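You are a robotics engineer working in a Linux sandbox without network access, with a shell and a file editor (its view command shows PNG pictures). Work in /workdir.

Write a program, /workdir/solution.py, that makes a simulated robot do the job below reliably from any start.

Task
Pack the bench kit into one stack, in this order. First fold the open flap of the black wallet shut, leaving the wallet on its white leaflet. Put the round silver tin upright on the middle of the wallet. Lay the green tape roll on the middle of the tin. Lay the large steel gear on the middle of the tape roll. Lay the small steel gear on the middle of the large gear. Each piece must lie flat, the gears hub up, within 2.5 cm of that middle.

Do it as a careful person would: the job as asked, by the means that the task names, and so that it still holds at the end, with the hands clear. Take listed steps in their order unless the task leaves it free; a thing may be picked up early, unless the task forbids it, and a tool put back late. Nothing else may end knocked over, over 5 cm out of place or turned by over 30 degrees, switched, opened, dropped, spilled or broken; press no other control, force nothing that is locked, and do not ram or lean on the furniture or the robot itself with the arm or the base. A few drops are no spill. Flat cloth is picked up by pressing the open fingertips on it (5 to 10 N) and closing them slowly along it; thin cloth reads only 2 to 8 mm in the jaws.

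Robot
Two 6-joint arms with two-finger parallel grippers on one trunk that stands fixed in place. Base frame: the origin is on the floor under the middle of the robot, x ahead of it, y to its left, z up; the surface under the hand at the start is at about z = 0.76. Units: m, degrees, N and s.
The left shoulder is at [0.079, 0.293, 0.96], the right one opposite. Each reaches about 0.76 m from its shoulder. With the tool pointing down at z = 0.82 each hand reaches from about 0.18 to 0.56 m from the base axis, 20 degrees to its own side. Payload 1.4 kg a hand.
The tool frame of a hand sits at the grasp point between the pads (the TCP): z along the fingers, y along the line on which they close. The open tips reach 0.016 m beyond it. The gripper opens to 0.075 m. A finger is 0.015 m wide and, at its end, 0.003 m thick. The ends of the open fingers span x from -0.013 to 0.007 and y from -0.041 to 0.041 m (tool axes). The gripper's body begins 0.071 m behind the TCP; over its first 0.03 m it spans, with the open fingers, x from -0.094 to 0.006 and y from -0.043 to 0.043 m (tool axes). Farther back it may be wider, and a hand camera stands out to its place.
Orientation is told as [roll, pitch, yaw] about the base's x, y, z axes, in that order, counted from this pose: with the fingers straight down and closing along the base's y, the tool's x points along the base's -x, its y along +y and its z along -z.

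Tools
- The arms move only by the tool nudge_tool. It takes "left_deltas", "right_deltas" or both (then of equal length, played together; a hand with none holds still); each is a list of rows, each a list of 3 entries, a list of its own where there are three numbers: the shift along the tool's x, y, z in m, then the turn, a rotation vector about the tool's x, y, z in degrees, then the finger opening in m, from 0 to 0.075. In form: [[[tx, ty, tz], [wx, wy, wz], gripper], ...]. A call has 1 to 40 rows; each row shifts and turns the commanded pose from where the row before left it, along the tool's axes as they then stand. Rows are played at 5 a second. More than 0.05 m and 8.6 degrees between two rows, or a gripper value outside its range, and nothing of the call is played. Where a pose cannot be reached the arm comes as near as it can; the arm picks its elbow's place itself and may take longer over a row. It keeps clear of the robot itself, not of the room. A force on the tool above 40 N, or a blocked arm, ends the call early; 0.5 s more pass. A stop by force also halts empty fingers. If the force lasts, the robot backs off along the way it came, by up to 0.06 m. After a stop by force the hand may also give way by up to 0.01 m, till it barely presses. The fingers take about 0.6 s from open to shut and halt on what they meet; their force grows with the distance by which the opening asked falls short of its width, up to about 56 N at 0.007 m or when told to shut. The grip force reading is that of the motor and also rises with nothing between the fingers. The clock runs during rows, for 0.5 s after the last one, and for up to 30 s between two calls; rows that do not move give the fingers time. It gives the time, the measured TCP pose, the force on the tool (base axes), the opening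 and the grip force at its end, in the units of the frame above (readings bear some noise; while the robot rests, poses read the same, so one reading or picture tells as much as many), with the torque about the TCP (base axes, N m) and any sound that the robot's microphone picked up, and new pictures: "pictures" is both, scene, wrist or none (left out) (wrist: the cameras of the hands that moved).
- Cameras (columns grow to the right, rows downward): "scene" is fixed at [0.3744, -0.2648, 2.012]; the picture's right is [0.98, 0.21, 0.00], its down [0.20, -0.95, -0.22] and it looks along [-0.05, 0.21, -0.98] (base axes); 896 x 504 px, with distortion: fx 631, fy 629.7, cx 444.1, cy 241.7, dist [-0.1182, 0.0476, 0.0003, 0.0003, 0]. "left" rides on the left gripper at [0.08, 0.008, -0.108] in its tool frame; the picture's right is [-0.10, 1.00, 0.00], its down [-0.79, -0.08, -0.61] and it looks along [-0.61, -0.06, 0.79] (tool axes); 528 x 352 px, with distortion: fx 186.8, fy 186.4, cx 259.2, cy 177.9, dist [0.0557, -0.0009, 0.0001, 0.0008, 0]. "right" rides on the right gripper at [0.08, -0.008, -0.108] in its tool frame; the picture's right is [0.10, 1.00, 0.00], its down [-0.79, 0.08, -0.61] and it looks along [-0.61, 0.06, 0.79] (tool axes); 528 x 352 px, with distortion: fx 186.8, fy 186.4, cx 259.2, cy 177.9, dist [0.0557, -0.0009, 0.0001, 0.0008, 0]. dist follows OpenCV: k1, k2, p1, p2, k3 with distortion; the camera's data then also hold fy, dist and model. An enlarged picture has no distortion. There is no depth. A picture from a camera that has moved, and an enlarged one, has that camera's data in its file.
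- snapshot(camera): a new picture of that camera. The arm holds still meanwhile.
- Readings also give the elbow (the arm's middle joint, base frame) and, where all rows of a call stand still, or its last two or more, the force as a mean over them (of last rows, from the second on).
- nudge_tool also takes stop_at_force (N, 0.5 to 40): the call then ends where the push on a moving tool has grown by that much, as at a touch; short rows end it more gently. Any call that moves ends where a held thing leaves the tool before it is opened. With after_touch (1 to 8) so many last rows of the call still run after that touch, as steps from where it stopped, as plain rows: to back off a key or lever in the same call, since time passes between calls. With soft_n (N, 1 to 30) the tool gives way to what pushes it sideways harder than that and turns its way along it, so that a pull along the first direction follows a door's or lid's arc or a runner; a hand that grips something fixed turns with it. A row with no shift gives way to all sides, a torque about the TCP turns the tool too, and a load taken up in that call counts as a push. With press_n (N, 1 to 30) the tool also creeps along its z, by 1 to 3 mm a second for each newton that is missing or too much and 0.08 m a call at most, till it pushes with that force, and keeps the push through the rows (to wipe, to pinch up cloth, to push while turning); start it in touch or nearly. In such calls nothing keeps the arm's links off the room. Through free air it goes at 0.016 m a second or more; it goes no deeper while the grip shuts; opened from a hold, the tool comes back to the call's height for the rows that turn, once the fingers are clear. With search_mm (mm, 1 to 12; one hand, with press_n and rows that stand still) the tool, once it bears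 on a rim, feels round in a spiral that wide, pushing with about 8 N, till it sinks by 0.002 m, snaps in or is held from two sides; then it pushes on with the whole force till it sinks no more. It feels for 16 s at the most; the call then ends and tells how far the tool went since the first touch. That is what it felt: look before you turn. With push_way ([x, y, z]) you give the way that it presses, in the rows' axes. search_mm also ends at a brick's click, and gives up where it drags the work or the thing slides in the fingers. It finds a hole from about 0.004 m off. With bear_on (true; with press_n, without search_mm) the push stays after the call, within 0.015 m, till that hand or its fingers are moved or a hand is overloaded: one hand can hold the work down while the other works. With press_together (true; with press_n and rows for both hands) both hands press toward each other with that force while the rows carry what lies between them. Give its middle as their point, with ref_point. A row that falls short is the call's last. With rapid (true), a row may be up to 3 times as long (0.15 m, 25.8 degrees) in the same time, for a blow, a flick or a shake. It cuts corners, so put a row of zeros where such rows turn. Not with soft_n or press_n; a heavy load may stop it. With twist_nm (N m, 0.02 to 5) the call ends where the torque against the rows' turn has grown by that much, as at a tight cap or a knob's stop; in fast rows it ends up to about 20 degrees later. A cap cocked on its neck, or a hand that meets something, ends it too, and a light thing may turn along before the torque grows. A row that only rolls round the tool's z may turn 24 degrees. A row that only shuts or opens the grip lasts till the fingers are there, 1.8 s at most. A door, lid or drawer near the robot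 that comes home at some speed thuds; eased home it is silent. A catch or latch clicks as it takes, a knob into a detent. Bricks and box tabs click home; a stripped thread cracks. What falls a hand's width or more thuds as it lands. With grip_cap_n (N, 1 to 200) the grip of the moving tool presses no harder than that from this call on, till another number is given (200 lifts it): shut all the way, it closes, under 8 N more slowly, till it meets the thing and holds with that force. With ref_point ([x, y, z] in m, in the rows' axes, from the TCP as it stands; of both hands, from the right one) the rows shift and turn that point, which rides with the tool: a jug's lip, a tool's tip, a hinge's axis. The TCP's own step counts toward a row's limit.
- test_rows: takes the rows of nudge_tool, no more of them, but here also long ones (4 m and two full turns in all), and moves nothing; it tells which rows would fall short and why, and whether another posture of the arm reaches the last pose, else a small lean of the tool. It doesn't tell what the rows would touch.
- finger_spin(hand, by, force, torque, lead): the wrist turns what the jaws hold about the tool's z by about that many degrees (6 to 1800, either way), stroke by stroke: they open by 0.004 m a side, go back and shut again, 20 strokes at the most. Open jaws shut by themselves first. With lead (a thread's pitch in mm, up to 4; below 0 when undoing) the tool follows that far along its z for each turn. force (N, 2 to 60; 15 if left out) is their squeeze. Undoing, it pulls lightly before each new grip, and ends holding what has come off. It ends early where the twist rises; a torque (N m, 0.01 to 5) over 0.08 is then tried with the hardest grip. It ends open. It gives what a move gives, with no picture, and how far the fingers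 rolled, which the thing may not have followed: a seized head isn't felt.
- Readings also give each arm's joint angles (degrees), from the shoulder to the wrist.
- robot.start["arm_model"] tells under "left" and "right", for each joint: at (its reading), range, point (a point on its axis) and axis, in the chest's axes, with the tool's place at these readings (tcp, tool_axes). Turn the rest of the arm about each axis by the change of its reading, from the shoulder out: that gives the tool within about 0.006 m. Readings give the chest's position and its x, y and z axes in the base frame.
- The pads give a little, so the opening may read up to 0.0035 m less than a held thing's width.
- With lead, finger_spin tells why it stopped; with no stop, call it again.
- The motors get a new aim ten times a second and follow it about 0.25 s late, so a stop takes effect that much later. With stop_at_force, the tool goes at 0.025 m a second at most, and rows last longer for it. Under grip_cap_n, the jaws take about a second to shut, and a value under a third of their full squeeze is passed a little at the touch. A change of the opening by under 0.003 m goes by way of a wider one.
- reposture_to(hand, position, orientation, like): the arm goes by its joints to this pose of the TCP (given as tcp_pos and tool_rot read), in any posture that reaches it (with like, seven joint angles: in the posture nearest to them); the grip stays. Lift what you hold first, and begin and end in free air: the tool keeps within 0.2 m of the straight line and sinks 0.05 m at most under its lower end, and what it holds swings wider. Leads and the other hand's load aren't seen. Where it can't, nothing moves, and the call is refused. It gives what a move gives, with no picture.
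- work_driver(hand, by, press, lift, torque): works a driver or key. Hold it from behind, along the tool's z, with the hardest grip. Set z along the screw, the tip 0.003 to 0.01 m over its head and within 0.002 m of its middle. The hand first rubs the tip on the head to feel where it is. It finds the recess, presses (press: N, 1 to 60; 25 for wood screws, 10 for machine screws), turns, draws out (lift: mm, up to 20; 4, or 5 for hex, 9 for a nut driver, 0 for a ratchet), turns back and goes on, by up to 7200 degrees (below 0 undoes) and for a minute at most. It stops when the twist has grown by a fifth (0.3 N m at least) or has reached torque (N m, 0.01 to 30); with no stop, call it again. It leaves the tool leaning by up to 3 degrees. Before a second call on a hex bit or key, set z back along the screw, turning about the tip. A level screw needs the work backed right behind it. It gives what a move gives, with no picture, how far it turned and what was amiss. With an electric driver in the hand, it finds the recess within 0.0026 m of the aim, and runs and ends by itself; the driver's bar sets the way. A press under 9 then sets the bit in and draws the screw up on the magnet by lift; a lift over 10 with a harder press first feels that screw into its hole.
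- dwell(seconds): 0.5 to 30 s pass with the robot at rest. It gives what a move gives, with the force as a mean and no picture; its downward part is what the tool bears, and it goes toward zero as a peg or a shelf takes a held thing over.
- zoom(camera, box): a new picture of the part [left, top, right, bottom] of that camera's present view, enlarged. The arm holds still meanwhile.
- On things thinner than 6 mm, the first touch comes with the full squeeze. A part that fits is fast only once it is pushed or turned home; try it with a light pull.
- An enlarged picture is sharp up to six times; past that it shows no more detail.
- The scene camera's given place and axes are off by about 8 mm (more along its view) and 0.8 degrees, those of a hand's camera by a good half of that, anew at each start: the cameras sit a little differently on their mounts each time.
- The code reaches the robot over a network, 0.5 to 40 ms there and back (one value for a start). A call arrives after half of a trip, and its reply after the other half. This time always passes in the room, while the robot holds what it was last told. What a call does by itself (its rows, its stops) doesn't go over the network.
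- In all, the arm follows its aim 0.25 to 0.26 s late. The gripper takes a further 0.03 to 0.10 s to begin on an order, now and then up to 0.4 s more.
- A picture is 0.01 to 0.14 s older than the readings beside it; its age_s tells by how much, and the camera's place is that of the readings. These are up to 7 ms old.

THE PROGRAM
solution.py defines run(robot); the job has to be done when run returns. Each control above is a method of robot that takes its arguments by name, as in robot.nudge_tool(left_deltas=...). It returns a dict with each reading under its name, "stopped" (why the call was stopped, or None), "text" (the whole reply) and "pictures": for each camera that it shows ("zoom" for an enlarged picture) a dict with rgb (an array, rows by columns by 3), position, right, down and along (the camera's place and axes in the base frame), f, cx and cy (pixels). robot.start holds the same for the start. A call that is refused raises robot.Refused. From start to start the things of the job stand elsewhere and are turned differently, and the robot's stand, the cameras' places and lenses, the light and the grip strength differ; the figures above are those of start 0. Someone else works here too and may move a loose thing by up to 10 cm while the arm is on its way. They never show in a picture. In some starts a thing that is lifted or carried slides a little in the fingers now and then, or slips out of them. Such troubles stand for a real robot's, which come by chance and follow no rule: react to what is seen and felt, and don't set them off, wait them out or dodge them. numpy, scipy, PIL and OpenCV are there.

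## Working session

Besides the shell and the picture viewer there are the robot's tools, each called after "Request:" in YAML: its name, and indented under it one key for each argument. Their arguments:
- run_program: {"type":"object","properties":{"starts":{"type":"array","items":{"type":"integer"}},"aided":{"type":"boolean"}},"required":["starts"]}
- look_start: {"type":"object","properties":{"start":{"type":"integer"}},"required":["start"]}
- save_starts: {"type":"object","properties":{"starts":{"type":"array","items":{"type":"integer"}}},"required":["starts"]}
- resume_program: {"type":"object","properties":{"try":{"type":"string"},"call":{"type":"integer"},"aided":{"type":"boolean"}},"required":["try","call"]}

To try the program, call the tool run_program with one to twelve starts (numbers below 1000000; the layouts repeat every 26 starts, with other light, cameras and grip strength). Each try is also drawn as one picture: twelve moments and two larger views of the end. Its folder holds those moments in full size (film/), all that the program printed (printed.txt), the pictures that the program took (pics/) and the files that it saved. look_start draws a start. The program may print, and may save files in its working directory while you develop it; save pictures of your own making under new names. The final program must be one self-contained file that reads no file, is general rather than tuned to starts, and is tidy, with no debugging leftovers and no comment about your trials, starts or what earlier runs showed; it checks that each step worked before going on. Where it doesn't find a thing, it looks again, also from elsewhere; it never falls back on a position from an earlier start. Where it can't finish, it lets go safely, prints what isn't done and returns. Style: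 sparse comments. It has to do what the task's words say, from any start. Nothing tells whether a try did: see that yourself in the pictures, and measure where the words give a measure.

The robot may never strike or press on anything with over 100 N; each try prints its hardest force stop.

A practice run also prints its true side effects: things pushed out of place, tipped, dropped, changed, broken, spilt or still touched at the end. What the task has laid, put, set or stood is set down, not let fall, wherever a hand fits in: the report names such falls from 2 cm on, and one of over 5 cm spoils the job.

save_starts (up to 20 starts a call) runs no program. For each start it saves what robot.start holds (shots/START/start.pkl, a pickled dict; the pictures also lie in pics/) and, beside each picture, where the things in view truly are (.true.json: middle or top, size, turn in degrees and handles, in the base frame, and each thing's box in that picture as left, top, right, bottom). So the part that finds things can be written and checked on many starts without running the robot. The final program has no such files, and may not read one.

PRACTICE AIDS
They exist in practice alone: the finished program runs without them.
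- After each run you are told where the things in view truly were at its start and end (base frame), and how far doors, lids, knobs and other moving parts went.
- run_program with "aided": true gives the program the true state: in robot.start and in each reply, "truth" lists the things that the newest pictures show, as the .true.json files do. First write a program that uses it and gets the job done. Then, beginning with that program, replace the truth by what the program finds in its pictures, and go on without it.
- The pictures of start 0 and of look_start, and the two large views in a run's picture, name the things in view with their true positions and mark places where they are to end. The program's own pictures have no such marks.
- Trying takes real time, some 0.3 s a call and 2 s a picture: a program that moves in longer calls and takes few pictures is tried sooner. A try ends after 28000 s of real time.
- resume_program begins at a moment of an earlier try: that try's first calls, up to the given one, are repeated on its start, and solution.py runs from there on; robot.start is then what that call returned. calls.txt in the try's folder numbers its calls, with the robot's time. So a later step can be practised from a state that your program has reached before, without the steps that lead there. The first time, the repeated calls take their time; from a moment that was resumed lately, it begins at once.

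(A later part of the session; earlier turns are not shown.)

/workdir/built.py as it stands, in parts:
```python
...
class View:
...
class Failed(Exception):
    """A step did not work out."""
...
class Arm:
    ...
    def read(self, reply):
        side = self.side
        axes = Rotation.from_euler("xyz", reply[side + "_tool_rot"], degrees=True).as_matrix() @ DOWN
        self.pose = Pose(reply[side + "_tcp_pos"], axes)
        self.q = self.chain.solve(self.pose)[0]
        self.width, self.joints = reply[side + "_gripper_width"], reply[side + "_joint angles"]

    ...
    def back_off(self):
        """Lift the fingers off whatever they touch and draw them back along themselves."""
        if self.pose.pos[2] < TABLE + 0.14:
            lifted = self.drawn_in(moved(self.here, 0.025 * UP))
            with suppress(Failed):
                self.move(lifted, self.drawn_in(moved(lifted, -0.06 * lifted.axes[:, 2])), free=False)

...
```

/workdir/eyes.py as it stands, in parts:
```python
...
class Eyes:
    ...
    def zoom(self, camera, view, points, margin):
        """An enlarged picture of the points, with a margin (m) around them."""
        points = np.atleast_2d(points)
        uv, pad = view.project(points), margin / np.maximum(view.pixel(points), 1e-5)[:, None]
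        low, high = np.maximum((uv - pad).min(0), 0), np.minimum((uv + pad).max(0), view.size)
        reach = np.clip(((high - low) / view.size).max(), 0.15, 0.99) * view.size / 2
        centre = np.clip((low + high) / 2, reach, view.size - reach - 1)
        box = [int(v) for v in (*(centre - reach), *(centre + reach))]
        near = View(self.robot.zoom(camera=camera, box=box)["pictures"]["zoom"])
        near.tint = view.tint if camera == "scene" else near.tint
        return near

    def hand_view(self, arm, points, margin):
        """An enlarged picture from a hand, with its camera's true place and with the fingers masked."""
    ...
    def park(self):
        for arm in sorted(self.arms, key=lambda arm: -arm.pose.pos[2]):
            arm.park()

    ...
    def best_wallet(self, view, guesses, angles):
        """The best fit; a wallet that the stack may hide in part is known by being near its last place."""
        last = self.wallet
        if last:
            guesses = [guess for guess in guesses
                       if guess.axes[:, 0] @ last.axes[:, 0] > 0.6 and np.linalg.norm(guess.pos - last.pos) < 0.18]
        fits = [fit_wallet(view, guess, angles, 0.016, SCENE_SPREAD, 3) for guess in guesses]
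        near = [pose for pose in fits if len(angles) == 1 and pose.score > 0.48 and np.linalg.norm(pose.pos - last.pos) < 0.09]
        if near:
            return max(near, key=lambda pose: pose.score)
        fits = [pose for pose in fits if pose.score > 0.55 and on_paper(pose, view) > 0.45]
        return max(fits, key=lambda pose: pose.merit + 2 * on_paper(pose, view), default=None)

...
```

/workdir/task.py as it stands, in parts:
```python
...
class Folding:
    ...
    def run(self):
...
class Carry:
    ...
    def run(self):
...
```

```bash
cd /workdir && sed -n 1560,1910p built.py
```

```text
            ground.clear(wallet.apply(np.array([x, 0, 0])), radius)
        ground.plan.origin += (hinge.pos - wallet.pos)[:2]
        pinch = angle < STEEP + 15 and plan_pinch(first, hinge, angle, ground)
        if pinch:
            self.turn_over(pinch, self.come_near(pinch, sight, None, ground))
            return
        stroke, hold, until = plan_fold(self.arms, hinge, angle, ground, self.room)
        other, last = stroke.arm.other, 25
        if hold:
            stroke.arm.park()
            self.pin(other, (sight if first is other else self.eyes.inspect_wallet(other, around(angle))).at(hold))
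        else:
            other.park()
            if angle > STEEP + 7 and plan_pinch(first, hinge, STEEP + 5, ground):
                last = STEEP
        self.swing(stroke, self.come_near(stroke, sight, hold, ground), last, hold and until)

    def come_near(self, plan, sight, hold, ground):
        """Sight the wallet anew in the posture of the work, because the arm's errors change with it."""
        arm, angle = plan.arm, sight.angle
        arm.opening = OPEN
        arm.travel(viewpoint(arm, sight.at(plan.entry(angle)[0]), sight.pose, angle, hold, ground))
        sight = self.eyes.see_wallet(arm, sight.pose, around(angle), 0.045)
        if sight.score < 0.55:
            raise Failed("the flap is not where it was seen")
        return sight

    def pin(self, arm, pose, opening=0.0):
        arm.opening = opening
        arm.travel(moved(pose, 0.04 * UP))
        if not arm.lower(pose.pos, 0.015):
            raise Failed("the hand did not meet the wallet")
        arm.press(0.002)

    def swing(self, stroke, sight, last, pinned_until):
        arm = stroke.arm
        outside, under = (sight.at(pose) for pose in stroke.entry(sight.angle))
        if arm.chain.margin(outside, under) < 2.5:
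            self.room = stroke.room + 5
            raise Failed("the flap is farther off than it seemed")
        arm.move(arm.drawn_in(moved(outside, 0.04 * UP)), moved(outside, 0.012 * UP))
        arm.lower(outside.pos)
        for t in (0.3, 0.6, 0.85, 1):
            arm.follow(moved(outside, t * (under.pos - outside.pos)))
        for angle in np.linspace(sight.angle, last, 2 + int((sight.angle - last) / 7.5)):
            if pinned_until and angle < pinned_until:
                arm.other.withdraw()
                pinned_until = None
            pose = sight.at(stroke.at(angle, np.interp(angle, [35, 70], [0.01, 0])))
            if arm.chain.margin(pose) < 3:
                self.room = stroke.room + 5
                break
            arm.follow(pose)
        arm.move(arm.drawn_in(moved(arm.here, 0.03 * UP + 0.02 * sight.pose.axes[:, 0])), free=False)
        arm.back_off()
        arm.other.back_off()

    def turn_over(self, pinch, sight):
        arm = pinch.arm
        outside, astride = (sight.at(pose) for pose in pinch.entry(sight.angle))
        arm.move(arm.drawn_in(moved(outside, 0.03 * UP)), outside)
        arm.follow(astride)
        try:
            arm.grip(0, grip_cap_n=10)
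            if arm.width < 0.003:
                raise Failed("the fingers missed the flap")
            for angle in np.linspace(sight.angle, pinch.until, 8)[1:]:
                arm.follow(sight.at(pinch.at(angle)))
        finally:
            arm.grip(0.045)
            arm.shift(-0.05 * arm.axes[:, 2], free=False)

    def press(self, arm, sight):
        """Ease the half-shut flap home with the fingertips."""
        spots = [sight.pose.apply(flap_frame(a).apply(np.array([0.075, 0, THICK]))) for a in np.linspace(sight.angle, 0, 7)]
        axes = sight.skew.T @ arm.upright([spots[-1], spots[0] + 0.04 * UP])
        poses = [Pose(spot - 0.016 * axes[:, 2], axes) for spot in spots]
        arm.opening = 0.0
        arm.travel(moved(poses[0], 0.03 * UP))
        for pose in poses[:-1]:
            arm.follow(moved(pose, 0.006 * UP))
        arm.lower(poses[-1].pos, 0.015, 0.0015)
        arm.shift(0.04 * UP)

    def strayed(self):
        """The shift and the turn that would take the wallet back to where it lay before the folding."""
        wallet, home = self.eyes.wallet, self.home or self.eyes.wallet
        return home.apply(MIDDLE) - wallet.apply(MIDDLE), turn_of(home.axes @ wallet.axes.T)

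    def restore(self, arm, sight):
        """Slide the shut wallet and its leaflet back if the folding has dragged them; False if it has not."""
        back, spin = self.strayed()
        if np.linalg.norm(back) < 0.028 and abs(spin[2]) < 0.3 or self.restored == 2:
            return False
        self.restored += 1
        middle = sight.pose.apply(MIDDLE)
        axes = turn(-spin / 2) @ sight.skew.T @ arm.upright([middle, middle + back, middle + 0.05 * UP])
        self.pin(arm, Pose(middle - 0.016 * axes[:, 2], axes), 0.04)
        arm.move(Pose(arm.pose.pos + back - 0.006 * UP, turn(spin) @ arm.axes), step=0.004, free=False)
        arm.shift(0.04 * UP)
        return True


class Carry:
    """Takes one piece to its seat on the stack or, if no hand reaches both, to where the other can take it."""

    def __init__(self, eyes, piece, foot, seat, failed):
        ground = Ground(eyes.scene, eyes.wallet.pos, foot)
        ground.clear(foot, piece.radius + 0.012)
        plan = plan_grip(eyes.arms, piece, foot, seat, ground, failed)
        nearest = min(eyes.arms, key=lambda arm: np.linalg.norm(seat - arm.chain.points[0]))
        self.relay = plan is None or plan[0] is not nearest and plan[3] > plan[2]
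        if self.relay:
            seat = free_spot(eyes.arms, piece, [seat, *eyes.places.values()], ground)
            plan = plan_grip(eyes.arms, piece, foot, seat, ground, failed)
            if plan is None or np.linalg.norm(seat - foot) < 0.03:
                raise Failed(f"no hand reaches both the {piece.name} and the stack")
        self.arm, self.heading, self.tilt, self.end_tilt = plan
        failed.append((self.arm, self.heading))
        self.eyes, self.piece, self.foot, self.seat = eyes, piece, foot + self.arm.drift, seat + self.arm.drift
        self.held = self.taken = None
        # An off-centre load makes the wallet creep over its leaflet, so the stack is trimmed toward its middle line.
        across = eyes.wallet.axes[:, 1]
        self.trim = across * np.clip((eyes.wallet.pos - seat) @ across, -TRIM[piece], TRIM[piece])

    def run(self):
        try:
            self.pick()
            if self.relay:
                self.hand_over()
            else:
                self.place()
        except Failed:
            if self.taken:
                self.set_down(self.taken)
            raise
        finally:
            if self.taken:
                self.release()

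    def hand_over(self):
        arm, taken = self.arm, self.taken
        spin = turn(np.radians(arm.heading(self.seat) - self.heading) * UP)
        self.set_down(Pose([*self.seat[:2], taken.pos[2]], spin @ taken.axes))
        self.eyes.places[self.piece] = self.seat - arm.drift

    def grip_for(self, sight):
        lean = Pose(sight.pose.pos, turn(righting(UP, sight.pose.axes[:, 2])))
        return sight.command(lean @ grip_pose(self.piece, np.zeros(3), self.heading, self.tilt))

    def spot(self, guess, within):
        seen = self.eyes.see(self.arm, self.piece, guess, within)
        return seen and level_sight(self.arm, seen)

    def pick(self):
        arm, piece = self.arm, self.piece
        grip = grip_pose(piece, self.foot, self.heading, self.tilt)
        back = -forward_of(grip)
        arm.opening = OPEN
        arm.travel(arm.drawn_in(lookout(grip)))
        sight = self.spot(Pose(self.foot), 0.04)
        if not sight:
            raise Failed(f"the {piece.name} is not where it was seen")
        # The tin only just fits the jaws, so they come at it from behind.
        offset = 0.035 * back + 0.006 * UP if piece is TIN else (piece.height + 0.008) * UP
        ready = moved(self.grip_for(sight), offset)
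        arm.move(arm.drawn_in(moved(ready, 0.035 * UP)), ready, step=0.015)
        arm.settle(ready.pos, 0.002, 0.004, 1)
        first, sight = sight, self.spot(sight.expected(arm), 0.008)
        if not sight or np.linalg.norm(righting(*(s.expected(arm).axes[:, 2] for s in (first, sight)))) > 0.12:
            raise Failed(f"the {piece.name} has moved")
        grip = self.grip_for(sight)
        if piece is TIN:
            for way in (0.028, 0.018, 0.009, 0):
                arm.settle(grip.pos + way * back, 0.0009, 0.004, 2)
        else:
            arm.opening = min(OPEN, 2 * piece.radius + 0.018)
            arm.settle(np.r_[grip.pos[:2], arm.pose.pos[2]], 0.002, 0.01, 1)
            arm.lower(grip.pos)
        if arm.pose.pos[2] > grip.pos[2] + 0.0065:
            raise Failed(f"the fingers did not get down beside the {piece.name}")
        self.taken, self.held = arm.here, arm.pose.inverse() @ sight.expected(arm)
        self.held.pos[1] = 0
        arm.grip(0, grip_cap_n=35)
        if arm.width > 2 * piece.radius + 0.002:
            arm.shift(0.003 * UP, free=False)
        self.check_grip()
        arm.shift(0.035 * UP, step=0.012)

    def check_grip(self):
        if abs(self.arm.width + 0.0015 - 2 * self.piece.radius) > 0.005:
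            raise Failed(f"the {self.piece.name} is not properly in the fingers")

    def look(self, guess, within):
        """Measure the piece in the hand and sight the seat below it, if that shows, in one picture."""
        arm, piece, eyes = self.arm, self.piece, self.eyes
        self.check_grip()
        below = None if piece is TIN else PIECES[PIECES.index(piece) - 1]
        top = Pose(below.height * UP if below else SEAT)
        under, hanging = guess @ top.inverse(), arm.pose @ self.held
        rim = circle(below.radius + within, 0, 0.02)[:, :3] if below else Wallet(0).slabs[0].apply(Wallet.rim[::9, :3])
        points = np.vstack([under.apply(rim), hanging.apply(circle(piece.radius, piece.face, 0.02)[:, :3])])
        view = eyes.hand_view(arm, points, 0.012 if below else 0.02)
        hanging = eyes.see(arm, piece, hanging, 0.006, view)
        if not hanging:
            raise Failed(f"the {piece.name} has slid too far in the fingers")
        self.held = arm.pose.inverse() @ hanging
        view.cover(*map(hanging.apply, piece.hulls))
        if below:
            seen = eyes.see(arm, below, under, within, view)
            sight = seen and level_sight(arm, seen)
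        else:
            sight = eyes.see_wallet(arm, under, [0], within, view)
        if not sight or not below and sight.score < 0.8:
            return None
        sight.pose = sight.pose @ top
        return sight

    def over(self, sight, gap, axes):
        """Where the tool has to be, in that attitude, for the piece to hang that high over its seat."""
        return Pose(sight.pose.pos + self.trim + gap * UP - sight.skew @ axes @ self.held.pos, axes)

    def approach(self):
        """Carry the piece to where the camera sees the seat past it."""
        arm, wallet = self.arm, self.eyes.wallet
        end = grip_pose(self.piece, self.seat, arm.heading(self.seat), self.end_tilt)
        # The leaflet curls over the hinge, so from that side only the wallet's far end can be sighted.
        curled = self.piece is TIN and wallet.axes[:, 0] @ forward_of(end) < -0.4
        for height in (0.11, 0.13) if curled else (0.05, 0.1):
            arm.carry(arm.drawn_in(moved(end, height * (UP - 0.03 * (self.end_tilt - 27) * forward_of(end)))))
            sight = self.look(Pose(self.seat, wallet.axes), 0.035)
            if sight:
                drift = (sight.pose.pos - self.seat) * [1, 1, 0]
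                arm.drift, self.seat = arm.drift + drift, self.seat + drift
                return sight, curled
        raise Failed("the stack is not where it was seen")

    def place(self):
        """Bring the piece to within a hair of its seat; pressing it on would drag the stack."""
        arm, piece, sight, curled = self.arm, self.piece, None, False
        most_aside, most_gap = {TIN: 0.006, SMALL: 0.0035}.get(piece, 0.005), 0.0055
        for _ in range(12):
            if not sight:
                sight, curled = self.approach()
            tip = righting((arm.pose @ self.held).axes[:, 2], sight.expected(arm).axes[:, 2])
            dip = piece.radius * max(0, np.linalg.norm(tip) - (0.08 if piece is SMALL else 0.04))
            miss = self.over(sight, dip, arm.pose.axes).pos - arm.pose.pos
            aside, level, gap = np.hypot(*miss[:2]), np.linalg.norm(tip) < 0.24, -miss[2]
            if level and gap < most_gap and aside < most_aside:
                return
            if level and gap < 0.034 and aside < (0.005 + 0.4 * gap if gap > 0.008 else most_aside):
                arm.ease(arm.pose.pos + miss, 0.0047)
                most_gap = min(most_gap + 0.0008, 0.009)
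            else:
                self.line_up(sight, tip)
            fresh = self.look(sight.expected(arm), 0.008)
            if not curled:
                sight = fresh if fresh and np.linalg.norm(fresh.pose.pos - sight.pose.pos) < 0.01 else None
        raise Failed(f"the {piece.name} could not be lined up with the stack")

    def line_up(self, sight, tip):
        """Hang the piece a little over its seat, leaning only as much as keeps the arm from full stretch."""
        arm, choices = self.arm, []
        for pitch in np.linspace(-0.16, 0.16, 17):
            seated = self.over(sight, 0, turn(tip) @ arm.pose.axes @ turn([0, pitch, 0]))
            q, room = arm.chain.solve(seated)
            if room > 3 and seated.apply(BODY)[:, 2].min() > TABLE + 0.025:
                choices.append((np.interp(room, [3, 12, 22], [20, 7, 0]) + 400 * pitch ** 2, q))
        if not choices:
            raise Failed(f"the {self.piece.name} cannot be laid level from this grip")
        q = min(choices, key=lambda choice: choice[0])[1]
        pose = arm.chain.forward(q + [0, 0.022 / arm.chain.slopes(q)[1, 2], 0, 0, 0, 0])
        rise = pose.pos[2] - arm.pose.pos[2]
        between = moved(arm.here, rise * UP) if rise > 0 else moved(pose, -rise / 2 * UP)
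        arm.move(between, pose, step=0.01)

    def set_down(self, pose):
        """Stand the piece, if it is still held, where the hand in that pose has it on the bench."""
        arm = self.arm
        arm.grip(0)
        if arm.width > 0.006 and np.linalg.norm(arm.pose.pos - pose.pos) > 0.01:
            arm.move(arm.drawn_in(moved(arm.here, 0.03 * UP)))
            arm.carry(moved(pose, 0.04 * UP))
            arm.lower(pose.pos, 0.008)

    def release(self):
        arm, back = self.arm, -forward_of(self.arm.pose)
        if arm.width < 0.006:
            arm.back_off()
            return
        arm.grip(max(2 * self.piece.radius, arm.width) + 0.012)
        first = moved(arm.here, 0.006 * UP + 0.03 * back if self.piece is TIN else 0.02 * UP)
        arm.move(first, step=0.006, free=False)
        arm.move(arm.drawn_in(moved(first, 0.035 * UP + 0.02 * back)))


class Job:
    def __init__(self, robot):
        self.arms = [Arm(robot, "left"), Arm(robot, "right")]
        self.arms[1].other, self.arms[0].other = self.arms
        self.eyes = Eyes(robot, self.arms)
        self.folding, self.done = Folding(self.eyes), 0

    def run(self):
        self.eyes.park()
        for arm in self.arms:
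            self.eyes.calibrate(arm)
        self.folding.run()
        self.done = 1
        self.stack()

    def stack(self):
        begun, trouble, tried = 0, "it did not stay in place", {piece: [] for piece in PIECES}
        for _ in range(14):
            try:
                laid, seat, stray = self.eyes.count_stacked(begun)
                self.done = 1 + laid
                if laid == len(PIECES):
                    return
                piece, begun = PIECES[laid], max(begun, laid + 1)
                foot = self.eyes.find(piece) if stray is None else stray
                Carry(self.eyes, piece, foot, seat, tried[piece]).run()
            except Failed as error:
                trouble = error
                for arm in self.arms:
                    arm.back_off()
        raise Failed(trouble)


def run(robot):
    job = Job(robot)
    try:
        job.run()
        print("The wallet is shut and all four pieces are stacked on it.")
        slid = np.linalg.norm(job.folding.strayed()[0])
        if slid > 0.045:
            print(f"Not done: keeping the wallet in its place on the leaflet (it has slid {100 * slid:.0f} cm).")
    except Failed as error:
        steps = ["folding the wallet"] + [f"stacking the {piece.name}" for piece in PIECES]
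        print(f"Not done: {', '.join(steps[job.done:])} ({error}).")
        for arm in job.arms:
            with suppress(Failed):
                arm.back_off()
                arm.park()
```

```bash
cd /workdir && python3 - <<'EOF'
import re
p='eyes.py'; s=open(p).read()
old="""        near = [pose for pose in fits if len(angles) == 1 and pose.score > 0.48 and np.linalg.norm(pose.pos - last.pos) < 0.09]
"""
new="""        near = [pose for pose in fits
                if len(angles) == 1 and pose.score > 0.48 and np.linalg.norm(pose.pos - last.pos) < 0.09]
"""
assert old in s; open(p,'w').write(s.replace(old,new))
p='task.py'; s=open(p).read()
old="# An off-centre load makes the wallet creep over its leaflet, so the stack is trimmed toward its middle line."
new="# An off-centre load can make the wallet creep on its leaflet, so the stack is kept near its middle line."
assert old in s; s=s.replace(old,new)
i=s.index('def run(robot):')
print(s[i:])
open(p,'w').write(s)
EOF
cat dev_solution.py
```

```text
def run(robot):
    job = Job(robot)
    try:
        job.run()
        print("The wallet is shut and all four pieces are stacked on it.")
        slid = np.linalg.norm(job.folding.strayed()[0])
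        if slid > 0.045:
            print(f"Not done: keeping the wallet in its place on the leaflet (it has slid {100 * slid:.0f} cm).")
    except Failed as error:
        steps = ["folding the wallet"] + [f"stacking the {piece.name}" for piece in PIECES]
        print(f"Not done: {', '.join(steps[job.done:])} ({error}).")
        for arm in job.arms:
            with suppress(Failed):
                arm.back_off()
                arm.park()

import sys; sys.path.insert(0,'/workdir')
import task, traceback
def run(robot):
    sys.stdout=open('log.txt','w')
    try: task.run(robot)
    except Exception: print(traceback.format_exc())
    sys.stdout.close(); sys.stdout=sys.__stdout__
```

```bash
cd /workdir && grep -l Traceback runs/0[345]*/log.txt runs/0[345]*/printed.txt 2>/dev/null | head; grep -n "except Failed" task.py eyes.py arm.py fold.py; sed -n '/^class Carry/,/def hand_over/p' task.py
```

```text
runs/032_start3/log.txt
runs/033_start11/log.txt
runs/033_start3/log.txt
runs/034_start1/log.txt
runs/034_start10/log.txt
runs/034_start13/log.txt
runs/035_start1/log.txt
runs/035_start10/log.txt
runs/036_start112/log.txt
runs/045_start114/log.txt
task.py:97:            except Failed as error:
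task.py:258:        except Failed:
task.py:452:            except Failed as error:
task.py:468:    except Failed as error:
class Carry:
    """Takes one piece to its seat on the stack or, if no hand reaches both, to where the other can take it."""

    def __init__(self, eyes, piece, foot, seat, failed):
        ground = Ground(eyes.scene, eyes.wallet.pos, foot)
        ground.clear(foot, piece.radius + 0.012)
        plan = plan_grip(eyes.arms, piece, foot, seat, ground, failed)
        nearest = min(eyes.arms, key=lambda arm: np.linalg.norm(seat - arm.chain.points[0]))
        self.relay = plan is None or plan[0] is not nearest and plan[3] > plan[2]
        if self.relay:
            seat = free_spot(eyes.arms, piece, [seat, *eyes.places.values()], ground)
            log("RELAY", seat)  #D
            plan = plan_grip(eyes.arms, piece, foot, seat, ground, failed)
            if plan is None or np.linalg.norm(seat - foot) < 0.03:
                raise Failed(f"no hand reaches both the {piece.name} and the stack")
        self.arm, self.heading, self.tilt, self.end_tilt = plan
        failed.append((self.arm, self.heading))
        log("PLAN", piece.name, self.arm.side, self.heading - self.arm.heading(foot), self.tilt, self.end_tilt)  #D
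        self.eyes, self.piece, self.foot, self.seat = eyes, piece, foot + self.arm.drift, seat + self.arm.drift
        self.held = self.taken = None
        # An off-centre load can make the wallet creep on its leaflet, so the stack is kept near its middle line.
        across = eyes.wallet.axes[:, 1]
        self.trim = across * np.clip((eyes.wallet.pos - seat) @ across, -TRIM[piece], TRIM[piece])
        log("trim", self.trim * 1e3)  #D

    def run(self):
        try:
            self.pick()
            if self.relay:
                self.hand_over()
            else:
                self.place()
        except Failed:
            if self.taken:
                self.set_down(self.taken)
            raise
        finally:
            if self.taken:
                self.release()

    def hand_over(self):
```

```bash
cd /workdir && for f in $(grep -l Traceback runs/0[345]*/log.txt); do echo $f: $(grep -E "^[A-Za-z_.]*(Error|Exception|Exit|Abort|Failed)" $f | tail -1); done; cat dbg.py | head -40
```

```text
runs/032_start3/log.txt: KeyError: 'too many failures'
runs/033_start11/log.txt: KeyError: 'too many failures'
runs/033_start3/log.txt: KeyError: 'too many failures'
runs/034_start1/log.txt: KeyError: 'too many failures'
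runs/034_start10/log.txt: KeyError: 'too many failures'
runs/034_start13/log.txt: KeyError: 'too many failures'
runs/035_start1/log.txt: KeyError: 'too many failures'
runs/035_start10/log.txt: KeyError: 'too many failures'
runs/036_start112/log.txt: KeyError: 'too many failures'
runs/045_start114/log.txt: KeyError: 'too many failures'
runs/047_start157/log.txt: KeyError: 'time'
import pickle, numpy as np, os
from PIL import Image
np.set_printoptions(suppress=True, linewidth=200)
COUNT=[0]; LAST={}
def log(*a):
    print(*[np.round(x, 3 if np.abs(x).max() < 1 else 1) if isinstance(x, (np.ndarray, float)) else x for x in a], flush=True)
def record(kind, robot, view, guess, shape, seen, *more):
    from t_fit import draw
    from vis import Pose
    COUNT[0]+=1
    Image.fromarray(draw(view, shape, seen)).save(f"d{COUNT[0]:02d}_{kind}.jpg", quality=88)
    view.__dict__.pop('edges',None)
    pickle.dump((kind,view,guess,getattr(shape,'name',None),seen,more), open(f"r{COUNT[0]:02d}_{kind}.pkl","wb"))
def peek(eyes, spot, tag=''):
    COUNT[0]+=1
    Image.fromarray(eyes.zoom("scene", eyes.scene, spot, 0.15).rgb).save(f"d{COUNT[0]:02d}_peek{tag}.jpg", quality=88)
FAILS=[0]
def fail(error):
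    log("FAILED",error); FAILS[0]+=1
    if FAILS[0]>=LIMIT[0]: raise KeyError('too many failures')
LIMIT=[12]
def tamper(home):
    from vis import Pose, turn, UP
    for spot,by,spin in TAMPER:
        if not hasattr(home,'tampered') and np.linalg.norm(home.pos[:2]-spot)<0.035:
            home=Pose(home.pos+by,turn(np.radians(spin)*UP)@home.axes); home.tampered=1; log("TAMPERED",np.array(by))
    return home
TAMPER=[]
```

```bash
cd /workdir && python3 - <<'EOF'
p='eyes.py'; s=open(p).read()
old='''        near = View(self.robot.zoom(camera=camera, box=box)["pictures"]["zoom"])
'''
new='''        try:
            near = View(self.robot.zoom(camera=camera, box=box)["pictures"]["zoom"])
        except self.robot.Refused as error:
            raise Failed(f"the {camera} camera refused a picture: {error}") from error
'''
assert old in s; open(p,'w').write(s.replace(old,new))
p='task.py'; s=open(p).read()
old='''    except Failed as error:
        steps = '''
new='''    except (Failed, robot.Refused) as error:
        steps = '''
assert old in s; s=s.replace(old,new)
old='''            with suppress(Failed):
                arm.back_off()
                arm.park()'''
new='''            with suppress(Failed, robot.Refused):
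                arm.back_off()
                arm.park()'''
assert old in s; s=s.replace(old,new)
open(p,'w').write(s)
EOF
grep -n "^from\|^import" eyes.py; python3 build.py /workdir/solution.py && python3 -c "import ast;ast.parse(open('/workdir/solution.py').read())" && python3 -c "import solution" && grep -n "open(\|pickle\|log(\"\|#" solution.py | grep -v np.log; cp solution.py old/solution_run052.py
```

```text
1:from fold import *
2:from srch import *
3:from dbg import *  #D
1907 lines
1685:        # An off-centre load can make the wallet creep on its leaflet, so the stack is kept near its middle line.
1727:        # The tin only just fits the jaws, so they come at it from behind.
1790:        # The leaflet curls over the hinge, so from that side only the wallet's far end can be sighted.
```

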